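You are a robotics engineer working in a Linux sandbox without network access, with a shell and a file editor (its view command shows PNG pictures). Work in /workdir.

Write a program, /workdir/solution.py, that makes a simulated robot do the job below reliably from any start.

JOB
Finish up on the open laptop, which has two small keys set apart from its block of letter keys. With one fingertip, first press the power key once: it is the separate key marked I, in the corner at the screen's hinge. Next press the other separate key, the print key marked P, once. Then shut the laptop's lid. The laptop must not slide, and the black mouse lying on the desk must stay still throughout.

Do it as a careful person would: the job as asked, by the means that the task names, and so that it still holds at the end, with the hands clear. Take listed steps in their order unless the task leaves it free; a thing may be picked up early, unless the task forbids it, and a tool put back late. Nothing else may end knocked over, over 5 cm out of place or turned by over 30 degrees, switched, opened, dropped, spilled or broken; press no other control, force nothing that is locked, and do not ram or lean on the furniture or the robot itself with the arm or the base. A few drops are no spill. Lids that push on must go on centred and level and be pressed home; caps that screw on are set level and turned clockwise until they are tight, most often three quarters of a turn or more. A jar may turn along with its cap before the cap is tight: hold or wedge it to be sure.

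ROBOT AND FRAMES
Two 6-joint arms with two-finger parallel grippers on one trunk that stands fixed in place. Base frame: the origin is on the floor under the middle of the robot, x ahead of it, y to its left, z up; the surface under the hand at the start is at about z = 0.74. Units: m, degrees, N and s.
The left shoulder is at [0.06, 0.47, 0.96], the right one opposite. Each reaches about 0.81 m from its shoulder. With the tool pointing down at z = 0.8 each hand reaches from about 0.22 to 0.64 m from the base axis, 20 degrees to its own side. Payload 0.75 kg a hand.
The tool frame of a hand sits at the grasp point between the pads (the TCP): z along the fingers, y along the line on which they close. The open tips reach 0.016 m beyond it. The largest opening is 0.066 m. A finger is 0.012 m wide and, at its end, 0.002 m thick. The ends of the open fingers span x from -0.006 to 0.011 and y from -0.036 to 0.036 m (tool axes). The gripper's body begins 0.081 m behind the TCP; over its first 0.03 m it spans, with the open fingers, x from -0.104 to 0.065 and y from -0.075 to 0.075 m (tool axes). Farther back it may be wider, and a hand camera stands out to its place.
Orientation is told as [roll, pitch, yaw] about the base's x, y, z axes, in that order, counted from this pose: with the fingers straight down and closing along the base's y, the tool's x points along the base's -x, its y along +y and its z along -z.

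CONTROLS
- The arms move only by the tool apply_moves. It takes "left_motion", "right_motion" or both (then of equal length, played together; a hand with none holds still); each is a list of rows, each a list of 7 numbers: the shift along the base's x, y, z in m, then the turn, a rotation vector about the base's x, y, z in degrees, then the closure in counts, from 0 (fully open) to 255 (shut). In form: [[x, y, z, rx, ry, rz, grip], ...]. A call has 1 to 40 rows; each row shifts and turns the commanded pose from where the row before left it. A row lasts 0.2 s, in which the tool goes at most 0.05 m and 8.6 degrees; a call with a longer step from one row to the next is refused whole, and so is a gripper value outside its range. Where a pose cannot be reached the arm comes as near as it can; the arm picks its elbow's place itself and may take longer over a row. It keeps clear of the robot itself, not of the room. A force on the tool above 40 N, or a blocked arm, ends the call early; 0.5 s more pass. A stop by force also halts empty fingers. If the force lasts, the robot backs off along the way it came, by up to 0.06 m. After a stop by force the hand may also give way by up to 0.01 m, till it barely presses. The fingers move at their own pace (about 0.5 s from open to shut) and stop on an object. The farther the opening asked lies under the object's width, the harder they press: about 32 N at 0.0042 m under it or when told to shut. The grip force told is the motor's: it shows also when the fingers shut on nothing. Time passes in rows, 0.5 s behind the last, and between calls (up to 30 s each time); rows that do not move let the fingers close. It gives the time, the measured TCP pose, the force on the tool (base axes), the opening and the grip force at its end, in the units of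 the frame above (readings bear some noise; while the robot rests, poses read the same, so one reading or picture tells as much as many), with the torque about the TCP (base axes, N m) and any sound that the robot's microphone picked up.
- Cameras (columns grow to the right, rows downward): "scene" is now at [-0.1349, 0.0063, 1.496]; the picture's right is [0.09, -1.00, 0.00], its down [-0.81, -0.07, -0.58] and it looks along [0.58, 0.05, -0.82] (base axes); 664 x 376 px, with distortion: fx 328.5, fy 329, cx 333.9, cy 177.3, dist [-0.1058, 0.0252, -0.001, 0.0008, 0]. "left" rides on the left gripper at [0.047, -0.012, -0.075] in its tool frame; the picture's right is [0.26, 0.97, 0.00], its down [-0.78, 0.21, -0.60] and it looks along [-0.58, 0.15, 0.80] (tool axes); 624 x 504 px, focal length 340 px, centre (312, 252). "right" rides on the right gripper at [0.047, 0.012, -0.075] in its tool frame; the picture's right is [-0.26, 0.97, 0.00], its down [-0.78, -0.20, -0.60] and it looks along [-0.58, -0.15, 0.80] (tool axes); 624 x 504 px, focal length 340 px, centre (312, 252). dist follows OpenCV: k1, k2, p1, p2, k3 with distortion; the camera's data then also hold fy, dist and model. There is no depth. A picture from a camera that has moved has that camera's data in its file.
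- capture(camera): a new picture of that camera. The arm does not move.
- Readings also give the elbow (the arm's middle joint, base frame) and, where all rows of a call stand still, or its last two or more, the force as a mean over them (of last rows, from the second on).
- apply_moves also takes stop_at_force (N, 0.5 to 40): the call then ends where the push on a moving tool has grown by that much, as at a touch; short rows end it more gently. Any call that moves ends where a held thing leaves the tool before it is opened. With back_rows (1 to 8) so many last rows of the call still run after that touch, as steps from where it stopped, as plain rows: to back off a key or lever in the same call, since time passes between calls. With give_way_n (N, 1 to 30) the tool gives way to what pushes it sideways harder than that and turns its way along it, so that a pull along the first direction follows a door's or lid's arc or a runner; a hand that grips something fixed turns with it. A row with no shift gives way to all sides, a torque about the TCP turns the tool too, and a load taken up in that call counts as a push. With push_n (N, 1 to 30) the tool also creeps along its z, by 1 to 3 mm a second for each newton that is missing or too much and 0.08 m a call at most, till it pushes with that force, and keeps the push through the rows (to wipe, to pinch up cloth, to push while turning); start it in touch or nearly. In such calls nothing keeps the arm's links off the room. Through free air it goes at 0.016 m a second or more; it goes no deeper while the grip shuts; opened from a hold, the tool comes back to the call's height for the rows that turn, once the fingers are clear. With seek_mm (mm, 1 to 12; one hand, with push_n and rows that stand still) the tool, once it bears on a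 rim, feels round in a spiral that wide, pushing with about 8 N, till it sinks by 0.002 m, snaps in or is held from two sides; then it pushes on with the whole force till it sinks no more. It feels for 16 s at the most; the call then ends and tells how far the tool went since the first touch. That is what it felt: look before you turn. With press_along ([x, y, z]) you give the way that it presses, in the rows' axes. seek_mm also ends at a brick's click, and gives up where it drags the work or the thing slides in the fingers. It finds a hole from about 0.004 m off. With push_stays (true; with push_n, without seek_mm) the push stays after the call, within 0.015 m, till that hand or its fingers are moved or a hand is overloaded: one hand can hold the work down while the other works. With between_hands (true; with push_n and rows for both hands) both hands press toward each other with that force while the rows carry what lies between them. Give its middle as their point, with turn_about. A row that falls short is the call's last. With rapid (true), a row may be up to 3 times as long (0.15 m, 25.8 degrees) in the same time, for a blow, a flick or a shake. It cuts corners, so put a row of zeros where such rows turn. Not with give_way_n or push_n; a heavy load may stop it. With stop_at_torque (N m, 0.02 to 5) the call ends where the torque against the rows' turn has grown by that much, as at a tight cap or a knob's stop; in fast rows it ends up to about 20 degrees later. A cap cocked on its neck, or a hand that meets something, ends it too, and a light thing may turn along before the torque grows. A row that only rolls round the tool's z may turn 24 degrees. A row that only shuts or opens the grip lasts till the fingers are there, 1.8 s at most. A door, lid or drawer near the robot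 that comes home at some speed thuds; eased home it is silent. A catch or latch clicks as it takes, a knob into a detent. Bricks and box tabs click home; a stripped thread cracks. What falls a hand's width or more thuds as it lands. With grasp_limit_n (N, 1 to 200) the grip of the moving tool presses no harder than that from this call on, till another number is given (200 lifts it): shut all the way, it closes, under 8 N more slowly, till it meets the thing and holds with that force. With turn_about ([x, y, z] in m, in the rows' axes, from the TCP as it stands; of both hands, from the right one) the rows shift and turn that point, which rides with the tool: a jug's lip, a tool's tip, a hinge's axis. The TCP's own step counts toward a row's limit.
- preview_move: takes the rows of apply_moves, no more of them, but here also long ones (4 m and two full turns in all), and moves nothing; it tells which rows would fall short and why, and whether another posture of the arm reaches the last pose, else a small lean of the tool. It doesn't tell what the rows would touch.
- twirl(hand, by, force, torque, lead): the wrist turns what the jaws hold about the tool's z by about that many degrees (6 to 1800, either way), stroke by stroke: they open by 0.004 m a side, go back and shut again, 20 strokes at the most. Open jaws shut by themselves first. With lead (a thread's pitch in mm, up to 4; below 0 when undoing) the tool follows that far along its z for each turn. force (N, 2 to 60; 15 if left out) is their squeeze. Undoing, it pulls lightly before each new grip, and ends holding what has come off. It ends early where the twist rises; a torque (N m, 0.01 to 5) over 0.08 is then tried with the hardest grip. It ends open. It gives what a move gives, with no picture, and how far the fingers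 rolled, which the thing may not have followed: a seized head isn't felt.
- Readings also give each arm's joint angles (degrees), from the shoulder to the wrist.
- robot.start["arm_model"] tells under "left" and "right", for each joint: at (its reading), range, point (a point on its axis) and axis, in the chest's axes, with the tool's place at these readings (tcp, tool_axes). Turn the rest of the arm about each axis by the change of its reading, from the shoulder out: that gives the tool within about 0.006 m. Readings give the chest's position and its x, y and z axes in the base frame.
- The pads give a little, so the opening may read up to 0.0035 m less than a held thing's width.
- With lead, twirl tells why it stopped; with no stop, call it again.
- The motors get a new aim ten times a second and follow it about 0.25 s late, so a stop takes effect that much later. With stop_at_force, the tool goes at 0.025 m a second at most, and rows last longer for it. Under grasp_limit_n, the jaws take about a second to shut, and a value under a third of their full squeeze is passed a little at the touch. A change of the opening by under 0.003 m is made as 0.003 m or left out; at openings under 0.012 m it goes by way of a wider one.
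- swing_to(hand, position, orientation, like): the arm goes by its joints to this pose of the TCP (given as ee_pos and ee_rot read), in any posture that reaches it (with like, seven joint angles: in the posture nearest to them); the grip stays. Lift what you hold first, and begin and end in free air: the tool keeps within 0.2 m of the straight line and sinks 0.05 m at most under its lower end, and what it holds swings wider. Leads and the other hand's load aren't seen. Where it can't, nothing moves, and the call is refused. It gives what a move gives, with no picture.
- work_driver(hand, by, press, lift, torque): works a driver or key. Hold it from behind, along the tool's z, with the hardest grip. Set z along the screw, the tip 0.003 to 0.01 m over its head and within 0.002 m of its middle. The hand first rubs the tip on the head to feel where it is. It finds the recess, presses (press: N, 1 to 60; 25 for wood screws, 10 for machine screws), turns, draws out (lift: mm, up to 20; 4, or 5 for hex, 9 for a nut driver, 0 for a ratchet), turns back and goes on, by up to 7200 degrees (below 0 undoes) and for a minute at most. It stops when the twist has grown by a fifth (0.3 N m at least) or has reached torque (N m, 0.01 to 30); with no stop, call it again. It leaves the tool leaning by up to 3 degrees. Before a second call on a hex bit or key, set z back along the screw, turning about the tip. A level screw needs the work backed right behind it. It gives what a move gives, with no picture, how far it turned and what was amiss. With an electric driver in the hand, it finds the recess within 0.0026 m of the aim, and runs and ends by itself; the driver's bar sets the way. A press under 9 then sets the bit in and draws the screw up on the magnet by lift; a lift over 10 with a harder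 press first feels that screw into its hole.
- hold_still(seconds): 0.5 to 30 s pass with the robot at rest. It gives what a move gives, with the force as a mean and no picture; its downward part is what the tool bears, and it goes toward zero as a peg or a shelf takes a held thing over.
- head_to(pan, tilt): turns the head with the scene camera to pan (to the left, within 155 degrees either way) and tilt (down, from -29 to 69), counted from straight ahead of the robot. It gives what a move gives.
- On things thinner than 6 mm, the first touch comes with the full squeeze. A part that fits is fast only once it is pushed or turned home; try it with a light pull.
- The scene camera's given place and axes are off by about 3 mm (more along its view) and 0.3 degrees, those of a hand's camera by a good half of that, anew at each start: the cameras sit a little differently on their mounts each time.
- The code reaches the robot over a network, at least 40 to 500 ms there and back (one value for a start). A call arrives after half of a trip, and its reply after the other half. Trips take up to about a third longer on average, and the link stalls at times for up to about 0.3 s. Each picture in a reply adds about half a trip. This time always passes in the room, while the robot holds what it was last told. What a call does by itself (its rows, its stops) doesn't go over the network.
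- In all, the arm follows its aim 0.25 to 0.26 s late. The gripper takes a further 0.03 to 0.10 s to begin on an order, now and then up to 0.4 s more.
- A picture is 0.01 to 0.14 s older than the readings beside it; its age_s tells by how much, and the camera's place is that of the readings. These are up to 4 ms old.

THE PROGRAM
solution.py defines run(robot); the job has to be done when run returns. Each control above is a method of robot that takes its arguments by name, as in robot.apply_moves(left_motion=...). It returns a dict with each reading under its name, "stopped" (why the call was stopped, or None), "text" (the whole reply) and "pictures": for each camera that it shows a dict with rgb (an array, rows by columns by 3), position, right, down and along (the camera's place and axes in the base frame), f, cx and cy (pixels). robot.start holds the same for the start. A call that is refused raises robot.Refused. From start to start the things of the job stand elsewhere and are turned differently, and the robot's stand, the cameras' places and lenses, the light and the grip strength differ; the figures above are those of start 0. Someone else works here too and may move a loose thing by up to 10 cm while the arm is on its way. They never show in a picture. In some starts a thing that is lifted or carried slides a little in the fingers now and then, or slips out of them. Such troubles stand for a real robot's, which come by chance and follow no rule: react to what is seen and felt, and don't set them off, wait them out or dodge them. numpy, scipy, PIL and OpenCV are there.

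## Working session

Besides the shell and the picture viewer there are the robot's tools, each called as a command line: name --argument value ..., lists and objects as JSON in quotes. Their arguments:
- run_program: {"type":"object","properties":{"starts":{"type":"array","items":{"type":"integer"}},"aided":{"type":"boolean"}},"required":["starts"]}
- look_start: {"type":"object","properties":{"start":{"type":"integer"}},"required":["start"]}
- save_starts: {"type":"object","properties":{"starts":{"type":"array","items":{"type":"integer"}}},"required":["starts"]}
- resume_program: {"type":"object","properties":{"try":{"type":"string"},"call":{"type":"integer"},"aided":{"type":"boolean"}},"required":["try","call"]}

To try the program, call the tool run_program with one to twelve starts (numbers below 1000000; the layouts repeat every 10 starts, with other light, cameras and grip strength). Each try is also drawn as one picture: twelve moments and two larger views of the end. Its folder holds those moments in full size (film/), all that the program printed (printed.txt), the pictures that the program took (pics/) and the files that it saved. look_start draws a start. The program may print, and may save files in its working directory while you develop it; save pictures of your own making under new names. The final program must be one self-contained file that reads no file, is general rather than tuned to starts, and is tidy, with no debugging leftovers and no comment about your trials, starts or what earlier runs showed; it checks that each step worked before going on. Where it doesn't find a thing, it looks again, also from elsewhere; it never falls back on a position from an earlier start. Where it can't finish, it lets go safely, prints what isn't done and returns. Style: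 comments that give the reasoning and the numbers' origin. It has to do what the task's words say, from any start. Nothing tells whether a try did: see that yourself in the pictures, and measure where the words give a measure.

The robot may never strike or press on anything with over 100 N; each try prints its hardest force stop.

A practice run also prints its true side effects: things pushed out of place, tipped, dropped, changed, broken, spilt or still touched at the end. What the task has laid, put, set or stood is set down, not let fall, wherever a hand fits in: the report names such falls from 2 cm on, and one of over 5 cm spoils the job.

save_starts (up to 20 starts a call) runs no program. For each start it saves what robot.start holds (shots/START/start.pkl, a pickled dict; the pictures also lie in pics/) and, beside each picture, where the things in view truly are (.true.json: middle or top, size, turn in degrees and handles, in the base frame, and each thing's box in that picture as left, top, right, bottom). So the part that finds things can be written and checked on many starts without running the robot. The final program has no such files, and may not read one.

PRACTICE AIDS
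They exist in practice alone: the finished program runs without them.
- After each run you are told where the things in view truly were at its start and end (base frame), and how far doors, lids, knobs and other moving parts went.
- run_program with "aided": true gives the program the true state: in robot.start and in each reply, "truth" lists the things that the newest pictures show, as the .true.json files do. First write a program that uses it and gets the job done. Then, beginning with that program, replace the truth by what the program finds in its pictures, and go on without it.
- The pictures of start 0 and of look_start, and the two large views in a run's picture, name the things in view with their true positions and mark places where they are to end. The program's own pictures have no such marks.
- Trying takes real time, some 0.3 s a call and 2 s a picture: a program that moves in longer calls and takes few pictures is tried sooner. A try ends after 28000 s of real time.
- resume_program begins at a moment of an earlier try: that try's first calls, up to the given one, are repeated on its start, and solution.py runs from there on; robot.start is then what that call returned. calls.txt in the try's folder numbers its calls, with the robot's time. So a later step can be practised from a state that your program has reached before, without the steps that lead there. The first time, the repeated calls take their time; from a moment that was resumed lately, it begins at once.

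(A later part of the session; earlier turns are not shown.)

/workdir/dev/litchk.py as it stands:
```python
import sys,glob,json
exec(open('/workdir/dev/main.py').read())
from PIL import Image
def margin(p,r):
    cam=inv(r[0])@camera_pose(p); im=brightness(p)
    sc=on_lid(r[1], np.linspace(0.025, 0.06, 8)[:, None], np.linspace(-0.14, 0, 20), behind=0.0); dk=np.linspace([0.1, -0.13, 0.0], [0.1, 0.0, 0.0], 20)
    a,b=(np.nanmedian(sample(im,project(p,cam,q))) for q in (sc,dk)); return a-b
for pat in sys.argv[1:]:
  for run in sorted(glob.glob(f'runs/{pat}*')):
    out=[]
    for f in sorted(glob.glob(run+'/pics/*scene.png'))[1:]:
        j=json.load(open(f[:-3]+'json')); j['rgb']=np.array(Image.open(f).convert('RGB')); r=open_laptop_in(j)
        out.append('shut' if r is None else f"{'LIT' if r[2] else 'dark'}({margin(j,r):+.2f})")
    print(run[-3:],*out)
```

```bash
cd /workdir; for n in 17 18 19 20 21 22 24 25 26 27 28 29 30 31 33 34 35 36 38 39 40 42 44; do echo "--- exp$n: $(grep -E "PLAN|VARIANTS|^V *=|dict\(" dev/exp$n.py | tr '\n' ' ' | cut -c1-520)"; done; ls dev/toy
```

```text
--- exp17:       for vi in rng.permutation(len(VARIANTS)):         name, stroke, opt = VARIANTS[vi] VARIANTS = [('P', None, {}), ('I', None, dict(key='I'))] 
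--- exp18:       for vi in rng.permutation(len(VARIANTS)):         name, stroke, opt = VARIANTS[vi] 
--- exp19:       for vi in range(len(VARIANTS)):         name, stroke, opt = VARIANTS[vi] 
--- exp20:       for vi in range(len(VARIANTS)):         name, stroke, opt = VARIANTS[vi] 
--- exp21:     out = []; c00 = 0; VARIANTS = PLAN[STARTS.index(round(robot.start['right_ee_pos'][0] + 3 * robot.start['left_ee_pos'][1], 4))]       for vi in range(len(VARIANTS)):         name, stroke, opt = VARIANTS[vi]         log = []; st = [T('laptop lid'), hand.clicks]; n = dict(n=0, multi=0, up=0, miss=0); dl = [] 
--- exp22: 
--- exp24:     VARIANTS = PLAN[STARTS.index(round(robot.start['right_ee_pos'][0] + 3 * robot.start['left_ee_pos'][1], 4))]     for name, opt in VARIANTS: 
--- exp25:     VARIANTS = PLAN[STARTS.index(round(robot.start['right_ee_pos'][0] + 3 * robot.start['left_ee_pos'][1], 4))]     for name, opt in VARIANTS: 
--- exp26:     VARIANTS = PLAN[STARTS.index(round(robot.start['right_ee_pos'][0] + 3 * robot.start['left_ee_pos'][1], 4))]     for name, opt in VARIANTS: 
--- exp27:     VARIANTS = PLAN[STARTS.index(round(robot.start['right_ee_pos'][0] + 3 * robot.start['left_ee_pos'][1], 4))]     for name, opt in VARIANTS: 
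--- exp28:     VARIANTS = PLAN[STARTS.index(round(robot.start['right_ee_pos'][0] + 3 * robot.start['left_ee_pos'][1], 4))]     for name, opt in VARIANTS: 
--- exp29:     VARIANTS = PLAN[STARTS.index(round(robot.start['right_ee_pos'][0] + 3 * robot.start['left_ee_pos'][1], 4))]     for name, opt in VARIANTS: 
--- exp30:     VARIANTS = PLAN[STARTS.index(round(robot.start['right_ee_pos'][0] + 3 * robot.start['left_ee_pos'][1], 4))]     for name, opt in VARIANTS: 
--- exp31:     VARIANTS = PLAN[STARTS.index(round(robot.start['right_ee_pos'][0] + 3 * robot.start['left_ee_pos'][1], 4))]     troubles = 0; key = POWER_KEY; fresh = True; offset = np.zeros(3); names = list(VARIANTS['strokes'])     for k in range(VARIANTS['count']):             sn = names[k % len(names)]; opt = VARIANTS['strokes'][sn] 
--- exp33: SITES = dict(P=PRINT_KEY, nearP=[0.005, -0.15, 0], middle=[-0.04, 0, 0], corner=[-0.10, -0.15, 0], mat=[-0.08, -0.27, -0.016]) 
--- exp34:     V = PLAN[STARTS.index(round(robot.start['right_ee_pos'][0] + 3 * robot.start['left_ee_pos'][1], 4))] 
--- exp35:     P = KeyPresser(hand); G = None; troubles = 0; key = POWER_KEY; names = list(PLAN)         sn = names[k % len(names)]; V = PLAN[sn] 
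--- exp36:     P = KeyPresser(hand); G = None; troubles = 0; names = list(PLAN); offset = np.zeros(3); H = 0.021         sn = names[k % len(names)]; V = PLAN[sn] 
--- exp38: 
--- exp39: 
--- exp40: 
--- exp42: 
--- exp44: PLAN = {'h55e16L': (0.0055, 0.016, 1), 'h55e16N': (0.0055, 0.016, 0), 'h75e16L': (0.0075, 0.016, 1), 'h75e20L': (0.0075, 0.020, 1)}     P = KeyPresser(hand); G = None; troubles = 0; names = list(PLAN); key = POWER_KEY         sn = names[k % len(names)]; H, E, LOOK = PLAN[sn] 
a.txt
b.txt
cmp.py
col.py
col2.py
dyn.py
rs.py
```

run_program --starts '[130,131,132,133,134,135,136,137,138,139]'

```text
start 130: the program ran to its end; ended at 94 s after 77 calls; force stops 0; side effects: none; picture: runs/057_start130/film.png
truly, at the start (base frame, m): laptop power key middle [0.472, -0.07, 0.759], slid to -0.0 (shut 0.0, open 0.003); laptop print key middle [0.41, -0.07, 0.759], slid to -0.0 (shut 0.0, open 0.003); laptop lid middle [0.524, 0.08, 0.88], turned to 100.2 degrees (shut 0.0, open 105.0); mouse middle [0.397, -0.207, 0.76], turned 130.0 degrees; laptop middle [0.38, 0.08, 0.751], turned -90.0 degrees; desk mat middle [0.38, 0.0, 0.741], turned -90.0 degrees; laptop cord middle [0.513, 0.225, 0.745]
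truly, at the end (base frame, m): laptop lid middle [0.379, 0.08, 0.767], turned to -0.0 degrees (shut 0.0, open 105.0); mouse middle [0.4, -0.207, 0.76], turned 130.0 degrees; newspaper middle [0.56, 0.52, 0.896], its own corners [[0.436, 0.712, 0.896], [0.429, 0.332, 0.896], [0.684, 0.328, 0.897], [0.691, 0.708, 0.897]], 100% lying open; brush water cup middle [0.515, -0.365, 0.781], turned 0.0 degrees; scanner lid middle [0.574, 0.524, 0.89], turned to -0.0 degrees (shut 0.0, open 70.0)
truly, parts that move: laptop power key slides from 0 (shut) to 3 (open) mm: -0 at the start, -0 to 3 on the way, -0 at the end; laptop print key slides from 0 (shut) to 3 (open) mm: -0 at the start, -0 to 3 on the way, -0 at the end; laptop lid turns from 0 (shut) to 105 (open) degrees: 100.2 at the start, -0 to 100.5 on the way, -0 at the end; card reader power button slides from 0 (shut) to 3 (open) mm: -0 at the start, -0 to -0 on the way, -0 at the end; scanner lid turns from 0 (shut) to 70 (open) degrees: -0 at the start, -0 to -0 on the way, -0 at the end; printer output tray slides from 0 (shut) to 85 (open) mm: 75 at the start, 75 to 75 on the way, 75 at the end
Each key was pressed once and the lid is shut.

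start 131: the program ran to its end; ended at 131 s after 80 calls; force stops 1, the hardest at 40 N; side effects: none; picture: runs/057_start131/film.png
truly, at the start (base frame, m): laptop power key middle [0.472, -0.07, 0.759], slid to -0.0 (shut 0.0, open 0.003); laptop print key middle [0.41, -0.07, 0.759], slid to -0.0 (shut 0.0, open 0.003); laptop lid middle [0.524, 0.08, 0.88], turned to 100.2 degrees (shut 0.0, open 105.0); mouse middle [0.467, -0.17, 0.76], turned 19.0 degrees; laptop middle [0.38, 0.08, 0.751], turned -90.0 degrees; desk mat middle [0.38, 0.0, 0.741], turned -90.0 degrees; laptop cord middle [0.513, 0.225, 0.745]
truly, at the end (base frame, m): laptop lid middle [0.379, 0.08, 0.767], turned to -0.0 degrees (shut 0.0, open 105.0); mouse middle [0.466, -0.172, 0.76], turned 19.0 degrees; brush water cup middle [0.515, -0.365, 0.781], turned 0.0 degrees; newspaper middle [0.56, 0.52, 0.896], its own corners [[0.436, 0.712, 0.896], [0.429, 0.332, 0.896], [0.684, 0.328, 0.897], [0.691, 0.708, 0.897]], 100% lying open; laptop middle [0.379, 0.08, 0.751], turned -90.0 degrees
truly, parts that move: laptop power key slides from 0 (shut) to 3 (open) mm: -0 at the start, -0 to 3 on the way, -0 at the end; laptop print key slides from 0 (shut) to 3 (open) mm: -0 at the start, -0 to 3 on the way, -0 at the end; laptop lid turns from 0 (shut) to 105 (open) degrees: 100.2 at the start, -0 to 101 on the way, -0 at the end; scanner lid turns from 0 (shut) to 70 (open) degrees: -0 at the start, -0 to -0 on the way, -0 at the end; printer output tray slides from 0 (shut) to 85 (open) mm: 75 at the start, 75 to 75 on the way, 75 at the end
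While trying to shut the lid: the left arm fell short (stopped in row 2 (left hand): the force on the tool passed its limit at 40 N (the readings are from after the stop); the commanded pose is now the measured one).
Each key was pressed once and the lid is shut.

start 132: the program ran to its end; ended at 97 s after 65 calls; force stops 0; side effects: none; picture: runs/057_start132/film.png
truly, at the start (base frame, m): laptop power key middle [0.472, -0.12, 0.759], slid to -0.0 (shut 0.0, open 0.003); laptop print key middle [0.41, -0.12, 0.759], slid to -0.0 (shut 0.0, open 0.003); laptop lid middle [0.524, 0.03, 0.88], turned to 100.2 degrees (shut 0.0, open 105.0); mouse middle [0.464, -0.258, 0.76], turned -166.0 degrees; laptop middle [0.38, 0.03, 0.751], turned -90.0 degrees; desk mat middle [0.38, -0.05, 0.741], turned -90.0 degrees; laptop cord middle [0.513, 0.175, 0.745]
truly, at the end (base frame, m): laptop lid middle [0.379, 0.029, 0.767], turned to -0.0 degrees (shut 0.0, open 105.0); mouse middle [0.466, -0.26, 0.76], turned -165.0 degrees; newspaper middle [0.56, 0.47, 0.896], its own corners [[0.436, 0.662, 0.896], [0.429, 0.282, 0.896], [0.684, 0.278, 0.897], [0.691, 0.658, 0.897]], 100% lying open; scanner lid middle [0.574, 0.474, 0.89], turned to -0.0 degrees (shut 0.0, open 70.0); sheet of paper middle [0.57, 0.505, 0.897], its own corners [[0.484, 0.665, 0.897], [0.448, 0.37, 0.897], [0.656, 0.345, 0.896], [0.692, 0.64, 0.896]], 100% lying open; printer output tray middle [0.42, 0.505, 0.761], slid to 0.075 (shut 0.0, open 0.085)
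truly, parts that move: laptop power key slides from 0 (shut) to 3 (open) mm: -0 at the start, -0 to 3 on the way, -0 at the end; laptop print key slides from 0 (shut) to 3 (open) mm: -0 at the start, -0 to 3 on the way, -0 at the end; laptop lid turns from 0 (shut) to 105 (open) degrees: 100.2 at the start, -0 to 100.8 on the way, -0 at the end; scanner lid turns from 0 (shut) to 70 (open) degrees: -0 at the start, -0 to -0 on the way, -0 at the end; printer output tray slides from 0 (shut) to 85 (open) mm: 75 at the start, 75 to 75 on the way, 75 at the end
Each key was pressed once and the lid is shut.

start 133: the program ran to its end; ended at 143 s after 82 calls; force stops 1, the hardest at 40 N; side effects: none; picture: runs/057_start133/film.png
truly, at the start (base frame, m): laptop power key middle [0.472, -0.07, 0.759], slid to -0.0 (shut 0.0, open 0.003); laptop print key middle [0.41, -0.07, 0.759], slid to -0.0 (shut 0.0, open 0.003); laptop lid middle [0.524, 0.08, 0.88], turned to 100.1 degrees (shut 0.0, open 105.0); mouse middle [0.319, -0.184, 0.76], turned 131.0 degrees; laptop middle [0.38, 0.08, 0.751], turned -90.0 degrees; desk mat middle [0.38, 0.0, 0.741], turned -90.0 degrees; laptop cord middle [0.513, 0.225, 0.745]
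truly, at the end (base frame, m): laptop lid middle [0.38, 0.08, 0.767], turned to -0.0 degrees (shut 0.0, open 105.0); mouse middle [0.318, -0.184, 0.76], turned 131.0 degrees; newspaper middle [0.56, 0.52, 0.896], its own corners [[0.436, 0.712, 0.896], [0.429, 0.332, 0.896], [0.684, 0.328, 0.897], [0.691, 0.708, 0.897]], 100% lying open; brush water cup middle [0.515, -0.365, 0.781], turned 0.0 degrees; gift box lid middle [0.31, -0.59, 0.764], turned -82.0 degrees
truly, parts that move: laptop power key slides from 0 (shut) to 3 (open) mm: -0 at the start, -0 to 3 on the way, -0 at the end; laptop print key slides from 0 (shut) to 3 (open) mm: -0 at the start, -0 to 3 on the way, -0 at the end; laptop lid turns from 0 (shut) to 105 (open) degrees: 100.1 at the start, -0 to 100.5 on the way, -0 at the end; card reader seven key slides from 0 (shut) to 3 (open) mm: -0 at the start, -0 to -0 on the way, -0 at the end; card reader eight key slides from 0 (shut) to 3 (open) mm: -0 at the start, -0 to -0 on the way, -0 at the end; card reader four key slides from 0 (shut) to 3 (open) mm: -0 at the start, -0 to -0 on the way, -0 at the end; card reader five key slides from 0 (shut) to 3 (open) mm: -0 at the start, -0 to -0 on the way, -0 at the end; card reader two key slides from 0 (shut) to 3 (open) mm: -0 at the start, -0 to -0 on the way, -0 at the end
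While trying to shut the lid: the left arm fell short (stopped in row 2 (left hand): the force on the tool passed its limit at 40 N (the readings are from after the stop); the commanded pose is now the measured one).
Each key was pressed once and the lid is shut.

start 134: the program ran to its end; ended at 86 s after 66 calls; force stops 0; side effects: none; picture: runs/057_start134/film.png
truly, at the start (base frame, m): laptop power key middle [0.522, -0.07, 0.759], slid to -0.0 (shut 0.0, open 0.003); laptop print key middle [0.46, -0.07, 0.759], slid to -0.0 (shut 0.0, open 0.003); laptop lid middle [0.574, 0.08, 0.88], turned to 100.2 degrees (shut 0.0, open 105.0); mouse middle [0.501, -0.194, 0.76], turned 63.0 degrees; laptop middle [0.43, 0.08, 0.751], turned -90.0 degrees; desk mat middle [0.43, 0.0, 0.741], turned -90.0 degrees; laptop cord middle [0.563, 0.225, 0.745]
truly, at the end (base frame, m): laptop lid middle [0.429, 0.08, 0.767], turned to -0.0 degrees (shut 0.0, open 105.0); mouse middle [0.502, -0.194, 0.76], turned 62.0 degrees
truly, parts that move: laptop power key slides from 0 (shut) to 3 (open) mm: -0 at the start, -0 to 3 on the way, -0 at the end; laptop print key slides from 0 (shut) to 3 (open) mm: -0 at the start, -0 to 3 on the way, -0 at the end; laptop lid turns from 0 (shut) to 105 (open) degrees: 100.2 at the start, 0 to 100.6 on the way, -0 at the end; card reader zero key slides from 0 (shut) to 3 (open) mm: -0 at the start, -0 to -0 on the way, -0 at the end; scanner lid turns from 0 (shut) to 70 (open) degrees: -0 at the start, -0 to -0 on the way, -0 at the end; printer output tray slides from 0 (shut) to 85 (open) mm: 75 at the start, 75 to 75 on the way, 75 at the end
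Each key was pressed once and the lid is shut.

start 135: the program ran to its end; ended at 140 s after 78 calls; force stops 0; side effects: none; picture: runs/057_start135/film.png
truly, at the start (base frame, m): laptop power key middle [0.472, -0.07, 0.759], slid to -0.0 (shut 0.0, open 0.003); laptop print key middle [0.41, -0.07, 0.759], slid to -0.0 (shut 0.0, open 0.003); laptop lid middle [0.524, 0.08, 0.88], turned to 100.1 degrees (shut 0.0, open 105.0); mouse middle [0.334, -0.213, 0.76], turned 178.0 degrees; laptop middle [0.38, 0.08, 0.751], turned -90.0 degrees; desk mat middle [0.38, 0.0, 0.741], turned -90.0 degrees; laptop cord middle [0.513, 0.225, 0.745]
truly, at the end (base frame, m): laptop lid middle [0.379, 0.08, 0.767], turned to -0.0 degrees (shut 0.0, open 105.0); mouse middle [0.333, -0.214, 0.76], turned 177.0 degrees; brush water cup middle [0.515, -0.365, 0.781], turned 0.0 degrees; newspaper middle [0.56, 0.52, 0.896], its own corners [[0.436, 0.712, 0.896], [0.429, 0.332, 0.896], [0.684, 0.328, 0.897], [0.691, 0.708, 0.897]], 100% lying open; laptop middle [0.379, 0.08, 0.751], turned -90.0 degrees
truly, parts that move: laptop power key slides from 0 (shut) to 3 (open) mm: -0 at the start, -0 to 3 on the way, -0 at the end; laptop print key slides from 0 (shut) to 3 (open) mm: -0 at the start, -0 to 3 on the way, -0 at the end; laptop lid turns from 0 (shut) to 105 (open) degrees: 100.1 at the start, -0 to 101.1 on the way, -0 at the end; scanner lid turns from 0 (shut) to 70 (open) degrees: -0 at the start, -0 to -0 on the way, -0 at the end; printer output tray slides from 0 (shut) to 85 (open) mm: 75 at the start, 75 to 75 on the way, 75 at the end
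Each key was pressed once and the lid is shut.

start 136: the program ran to its end; ended at 90 s after 66 calls; force stops 0; side effects: none; picture: runs/057_start136/film.png
truly, at the start (base frame, m): laptop power key middle [0.472, -0.12, 0.759], slid to -0.0 (shut 0.0, open 0.003); laptop print key middle [0.41, -0.12, 0.759], slid to -0.0 (shut 0.0, open 0.003); laptop lid middle [0.524, 0.03, 0.88], turned to 100.1 degrees (shut 0.0, open 105.0); mouse middle [0.351, -0.281, 0.76], turned 107.0 degrees; laptop middle [0.38, 0.03, 0.751], turned -90.0 degrees; desk mat middle [0.38, -0.05, 0.741], turned -90.0 degrees; laptop cord middle [0.513, 0.175, 0.745]
truly, at the end (base frame, m): laptop lid middle [0.379, 0.029, 0.767], turned to -0.0 degrees (shut 0.0, open 105.0); mouse middle [0.353, -0.28, 0.76], turned 109.0 degrees; newspaper middle [0.56, 0.47, 0.896], its own corners [[0.436, 0.662, 0.896], [0.429, 0.282, 0.896], [0.684, 0.278, 0.897], [0.691, 0.658, 0.897]], 100% lying open; scanner lid middle [0.574, 0.474, 0.89], turned to -0.0 degrees (shut 0.0, open 70.0); sheet of paper middle [0.57, 0.505, 0.897], its own corners [[0.484, 0.665, 0.897], [0.448, 0.37, 0.897], [0.656, 0.345, 0.896], [0.692, 0.64, 0.896]], 100% lying open; printer output tray middle [0.42, 0.505, 0.761], slid to 0.075 (shut 0.0, open 0.085); brush water cup middle [0.515, -0.415, 0.781], turned 0.0 degrees
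truly, parts that move: laptop power key slides from 0 (shut) to 3 (open) mm: -0 at the start, -0 to 3 on the way, -0 at the end; laptop print key slides from 0 (shut) to 3 (open) mm: -0 at the start, -0 to 3 on the way, -0 at the end; laptop lid turns from 0 (shut) to 105 (open) degrees: 100.1 at the start, -0 to 101.2 on the way, -0 at the end; scanner lid turns from 0 (shut) to 70 (open) degrees: -0 at the start, -0 to -0 on the way, -0 at the end; printer output tray slides from 0 (shut) to 85 (open) mm: 75 at the start, 75 to 75 on the way, 75 at the end; card reader cancel key slides from 0 (shut) to 3 (open) mm: -0 at the start, -0 to -0 on the way, -0 at the end; card reader seven key slides from 0 (shut) to 3 (open) mm: -0 at the start, -0 to -0 on the way, -0 at the end; card reader eight key slides from 0 (shut) to 3 (open) mm: -0 at the start, -0 to -0 on the way, -0 at the end
Each key was pressed once and the lid is shut.

start 137: the program ran to its end; ended at 83 s after 64 calls; force stops 0; side effects: none; picture: runs/057_start137/film.png
truly, at the start (base frame, m): laptop power key middle [0.472, -0.07, 0.759], slid to -0.0 (shut 0.0, open 0.003); laptop print key middle [0.41, -0.07, 0.759], slid to -0.0 (shut 0.0, open 0.003); laptop lid middle [0.524, 0.08, 0.88], turned to 100.1 degrees (shut 0.0, open 105.0); mouse middle [0.327, -0.163, 0.76], turned 81.0 degrees; laptop middle [0.38, 0.08, 0.751], turned -90.0 degrees; desk mat middle [0.38, 0.0, 0.741], turned -90.0 degrees; laptop cord middle [0.513, 0.225, 0.745]; pattern sheet middle [0.46, -0.015, 0.74], its own corners [[0.562, -0.093, 0.74], [0.568, 0.055, 0.74], [0.358, 0.063, 0.74], [0.352, -0.085, 0.74]], 100% lying open
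truly, at the end (base frame, m): laptop lid middle [0.379, 0.08, 0.767], turned to -0.0 degrees (shut 0.0, open 105.0); mouse middle [0.326, -0.163, 0.76], turned 81.0 degrees; newspaper middle [0.56, 0.52, 0.896], its own corners [[0.436, 0.712, 0.896], [0.429, 0.332, 0.896], [0.684, 0.328, 0.897], [0.691, 0.708, 0.897]], 100% lying open; brush water cup middle [0.515, -0.365, 0.781], turned 0.0 degrees; laptop middle [0.379, 0.08, 0.751], turned -90.0 degrees
truly, parts that move: laptop power key slides from 0 (shut) to 3 (open) mm: -0 at the start, -0 to 3 on the way, -0 at the end; laptop print key slides from 0 (shut) to 3 (open) mm: -0 at the start, -0 to 3 on the way, -0 at the end; laptop lid turns from 0 (shut) to 105 (open) degrees: 100.1 at the start, -0 to 100.4 on the way, -0 at the end; scanner lid turns from 0 (shut) to 70 (open) degrees: -0 at the start, -0 to -0 on the way, -0 at the end; printer output tray slides from 0 (shut) to 85 (open) mm: 75 at the start, 75 to 75 on the way, 75 at the end
Each key was pressed once and the lid is shut.

start 138: the program ran to its end; ended at 118 s after 67 calls; force stops 0; side effects: none; picture: runs/057_start138/film.png
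truly, at the start (base frame, m): laptop power key middle [0.472, -0.02, 0.759], slid to -0.0 (shut 0.0, open 0.003); laptop print key middle [0.41, -0.02, 0.759], slid to -0.0 (shut 0.0, open 0.003); laptop lid middle [0.524, 0.13, 0.88], turned to 100.2 degrees (shut 0.0, open 105.0); mouse middle [0.335, -0.16, 0.76], turned -152.0 degrees; laptop middle [0.38, 0.13, 0.751], turned -90.0 degrees; desk mat middle [0.38, 0.05, 0.741], turned -90.0 degrees; pattern sheet middle [0.46, 0.035, 0.74], its own corners [[0.562, -0.043, 0.74], [0.568, 0.105, 0.74], [0.358, 0.113, 0.74], [0.352, -0.035, 0.74]], 100% lying open; laptop cord middle [0.513, 0.275, 0.745]
truly, at the end (base frame, m): laptop lid middle [0.379, 0.13, 0.767], turned to -0.0 degrees (shut 0.0, open 105.0); mouse middle [0.334, -0.162, 0.76], turned -152.0 degrees; gift box lid middle [0.31, -0.54, 0.764], turned -82.0 degrees; laptop middle [0.379, 0.13, 0.751], turned -90.0 degrees; brush water cup middle [0.515, -0.315, 0.781], turned 0.0 degrees; gift box middle [0.31, -0.54, 0.754], turned -82.0 degrees
truly, parts that move: laptop power key slides from 0 (shut) to 3 (open) mm: -0 at the start, -0 to 3 on the way, -0 at the end; laptop print key slides from 0 (shut) to 3 (open) mm: -0 at the start, -0 to 3 on the way, -0 at the end; laptop lid turns from 0 (shut) to 105 (open) degrees: 100.2 at the start, -0 to 100.5 on the way, -0 at the end; scanner lid turns from 0 (shut) to 70 (open) degrees: -0 at the start, -0 to -0 on the way, -0 at the end; printer output tray slides from 0 (shut) to 85 (open) mm: 75 at the start, 75 to 75 on the way, 75 at the end
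Each key was pressed once and the lid is shut.

start 139: the program ran to its end; ended at 93 s after 65 calls; force stops 0; side effects: none; picture: runs/057_start139/film.png
truly, at the start (base frame, m): laptop power key middle [0.472, -0.07, 0.759], slid to -0.0 (shut 0.0, open 0.003); laptop print key middle [0.41, -0.07, 0.759], slid to -0.0 (shut 0.0, open 0.003); laptop lid middle [0.524, 0.08, 0.88], turned to 100.2 degrees (shut 0.0, open 105.0); mouse middle [0.482, -0.222, 0.76], turned -8.0 degrees; laptop middle [0.38, 0.08, 0.751], turned -90.0 degrees; desk mat middle [0.38, 0.0, 0.741], turned -90.0 degrees; laptop cord middle [0.513, 0.225, 0.745]
truly, at the end (base frame, m): laptop lid middle [0.379, 0.08, 0.767], turned to -0.0 degrees (shut 0.0, open 105.0); mouse middle [0.483, -0.222, 0.76], turned -8.0 degrees; newspaper middle [0.56, 0.52, 0.896], its own corners [[0.436, 0.712, 0.896], [0.429, 0.332, 0.896], [0.684, 0.328, 0.897], [0.691, 0.708, 0.897]], 100% lying open; brush water cup middle [0.515, -0.365, 0.781], turned 0.0 degrees; laptop middle [0.379, 0.08, 0.751], turned -90.0 degrees
truly, parts that move: laptop power key slides from 0 (shut) to 3 (open) mm: -0 at the start, -0 to 3 on the way, -0 at the end; laptop print key slides from 0 (shut) to 3 (open) mm: -0 at the start, -0 to 3 on the way, -0 at the end; laptop lid turns from 0 (shut) to 105 (open) degrees: 100.2 at the start, -0 to 100.6 on the way, -0 at the end; scanner lid turns from 0 (shut) to 70 (open) degrees: -0 at the start, -0 to -0 on the way, -0 at the end; printer output tray slides from 0 (shut) to 85 (open) mm: 75 at the start, 75 to 75 on the way, 75 at the end
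Not as asked, and not to be undone by more presses: the power key clicked 2 times in its one stroke.
```

```bash
cd /workdir; python dev/litchk.py 057; for r in 057_start131 057_start133; do echo $r; awk '{printf "%s:%s:%s ", $1,$2,substr($4,1,3)}' runs/$r/calls.txt | cut -d' ' -f42-; echo; done
```

```text
130 dark(-0.86) LIT(+1.28) shut
131 dark(-0.87) LIT(+1.19) shut shut
132 dark(-0.91) LIT(+1.21) shut
133 dark(-0.89) LIT(+1.21) shut shut
134 dark(-0.81) LIT(+1.27) shut
135 dark(-0.79) LIT(+1.18) shut
136 dark(-0.79) LIT(+1.27) shut
137 dark(-0.78) LIT(+1.27) shut
138 dark(-0.80) LIT(+1.20) shut
139 dark(-0.79) LIT(+1.20) shut
057_start131
42:49.4:cap 43:50.6:app 44:52.0:app 45:60.3:app 46:61.3:swi 47:61.5:cap 48:65.6:app 49:66.0:cap 50:68.4:app 51:69.8:app 52:70.1:cap 53:72.5:app 54:81.2:app 55:86.0:app 56:87.8:app 57:89.2:app 58:90.3:app 59:91.6:app 60:92.8:app 61:94.0:app 62:95.2:app 63:96.4:app 64:97.5:app 65:103.1:app 66:104.1:swi 67:104.4:cap 68:108.5:app 69:111.2:app 70:115.0:app 71:116.6:app 72:117.8:app 73:119.0:app 74:120.2:app 75:121.3:app 76:122.6:app 77:123.7:app 78:129.4:app 79:130.3:swi 80:130.6:cap 

057_start133
42:54.8:cap 43:56.1:app 44:57.4:app 45:65.5:app 46:66.6:swi 47:67.0:cap 48:70.9:app 49:71.3:cap 50:73.9:app 51:75.4:app 52:75.8:cap 53:78.3:app 54:87.2:app 55:91.8:app 56:93.9:app 57:95.5:app 58:96.9:app 59:98.2:app 60:99.5:app 61:100.8:app 62:102.0:app 63:103.3:app 64:104.7:app 65:105.8:app 66:111.6:app 67:112.7:swi 68:113.1:cap 69:117.1:app 70:120.0:app 71:124.3:app 72:126.2:app 73:127.7:app 74:129.0:app 75:130.3:app 76:131.6:app 77:132.8:app 78:134.1:app 79:135.4:app 80:141.1:app 81:142.2:swi 82:142.6:cap 
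```

View /workdir/runs/057_start133/film.png

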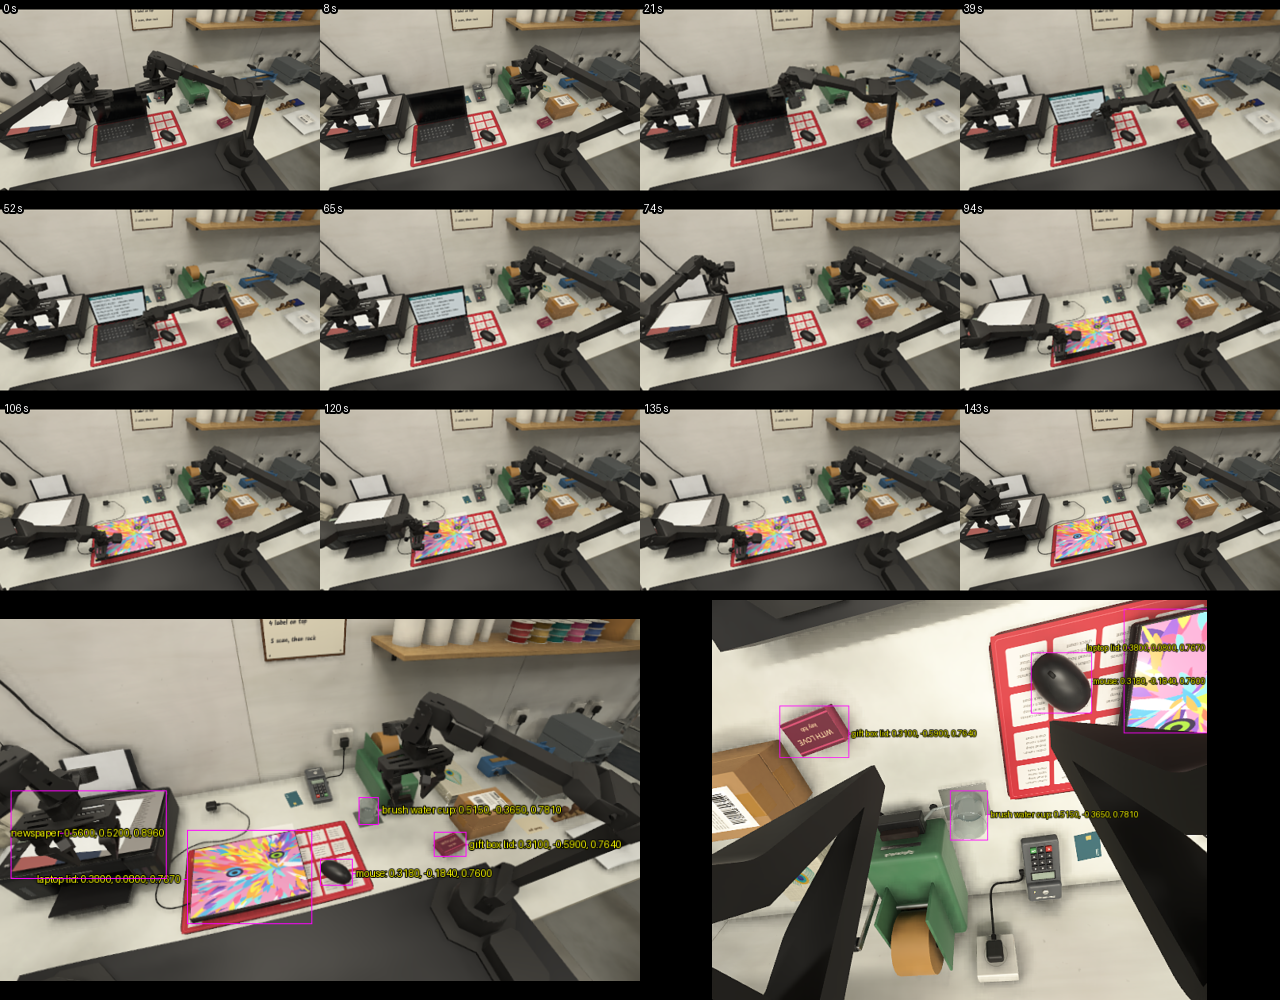

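```bash
cd /workdir; cmp solution.py runs/057_start139/solution.py && cmp solution.py runs/056_start120/solution.py && echo same; grep -nE "open\(|pickle|truth|np\.load|imread|imwrite|trial|earlier|debug" solution.py; grep -n "print(" solution.py; awk 'length>120' solution.py | wc -l; wc -l solution.py
```

```text
same
159:    trials = angles[:, None, None] + np.arange(-skew, skew + 0.1, 0.5)[:, None] * ys / 0.16
160:    edge, beyond = (project(picture, camera, on_lid(trials + more, LID_LENGTH, ys)) for more in (0, 1))
573:    def press_print(self, attempt):
692:                print(f"Parking the {hand.side} hand: {trouble}.")
703:            print(f"While trying to {name}: {trouble}.")
728:        print(f"Not done: {', '.join(left_to_do)}.")
730:        print(f"Not as asked, and not to be undone by more presses: {'; '.join(faults)}.")
732:        print("Each key was pressed once and the lid is shut.")
0
732 solution.py
```

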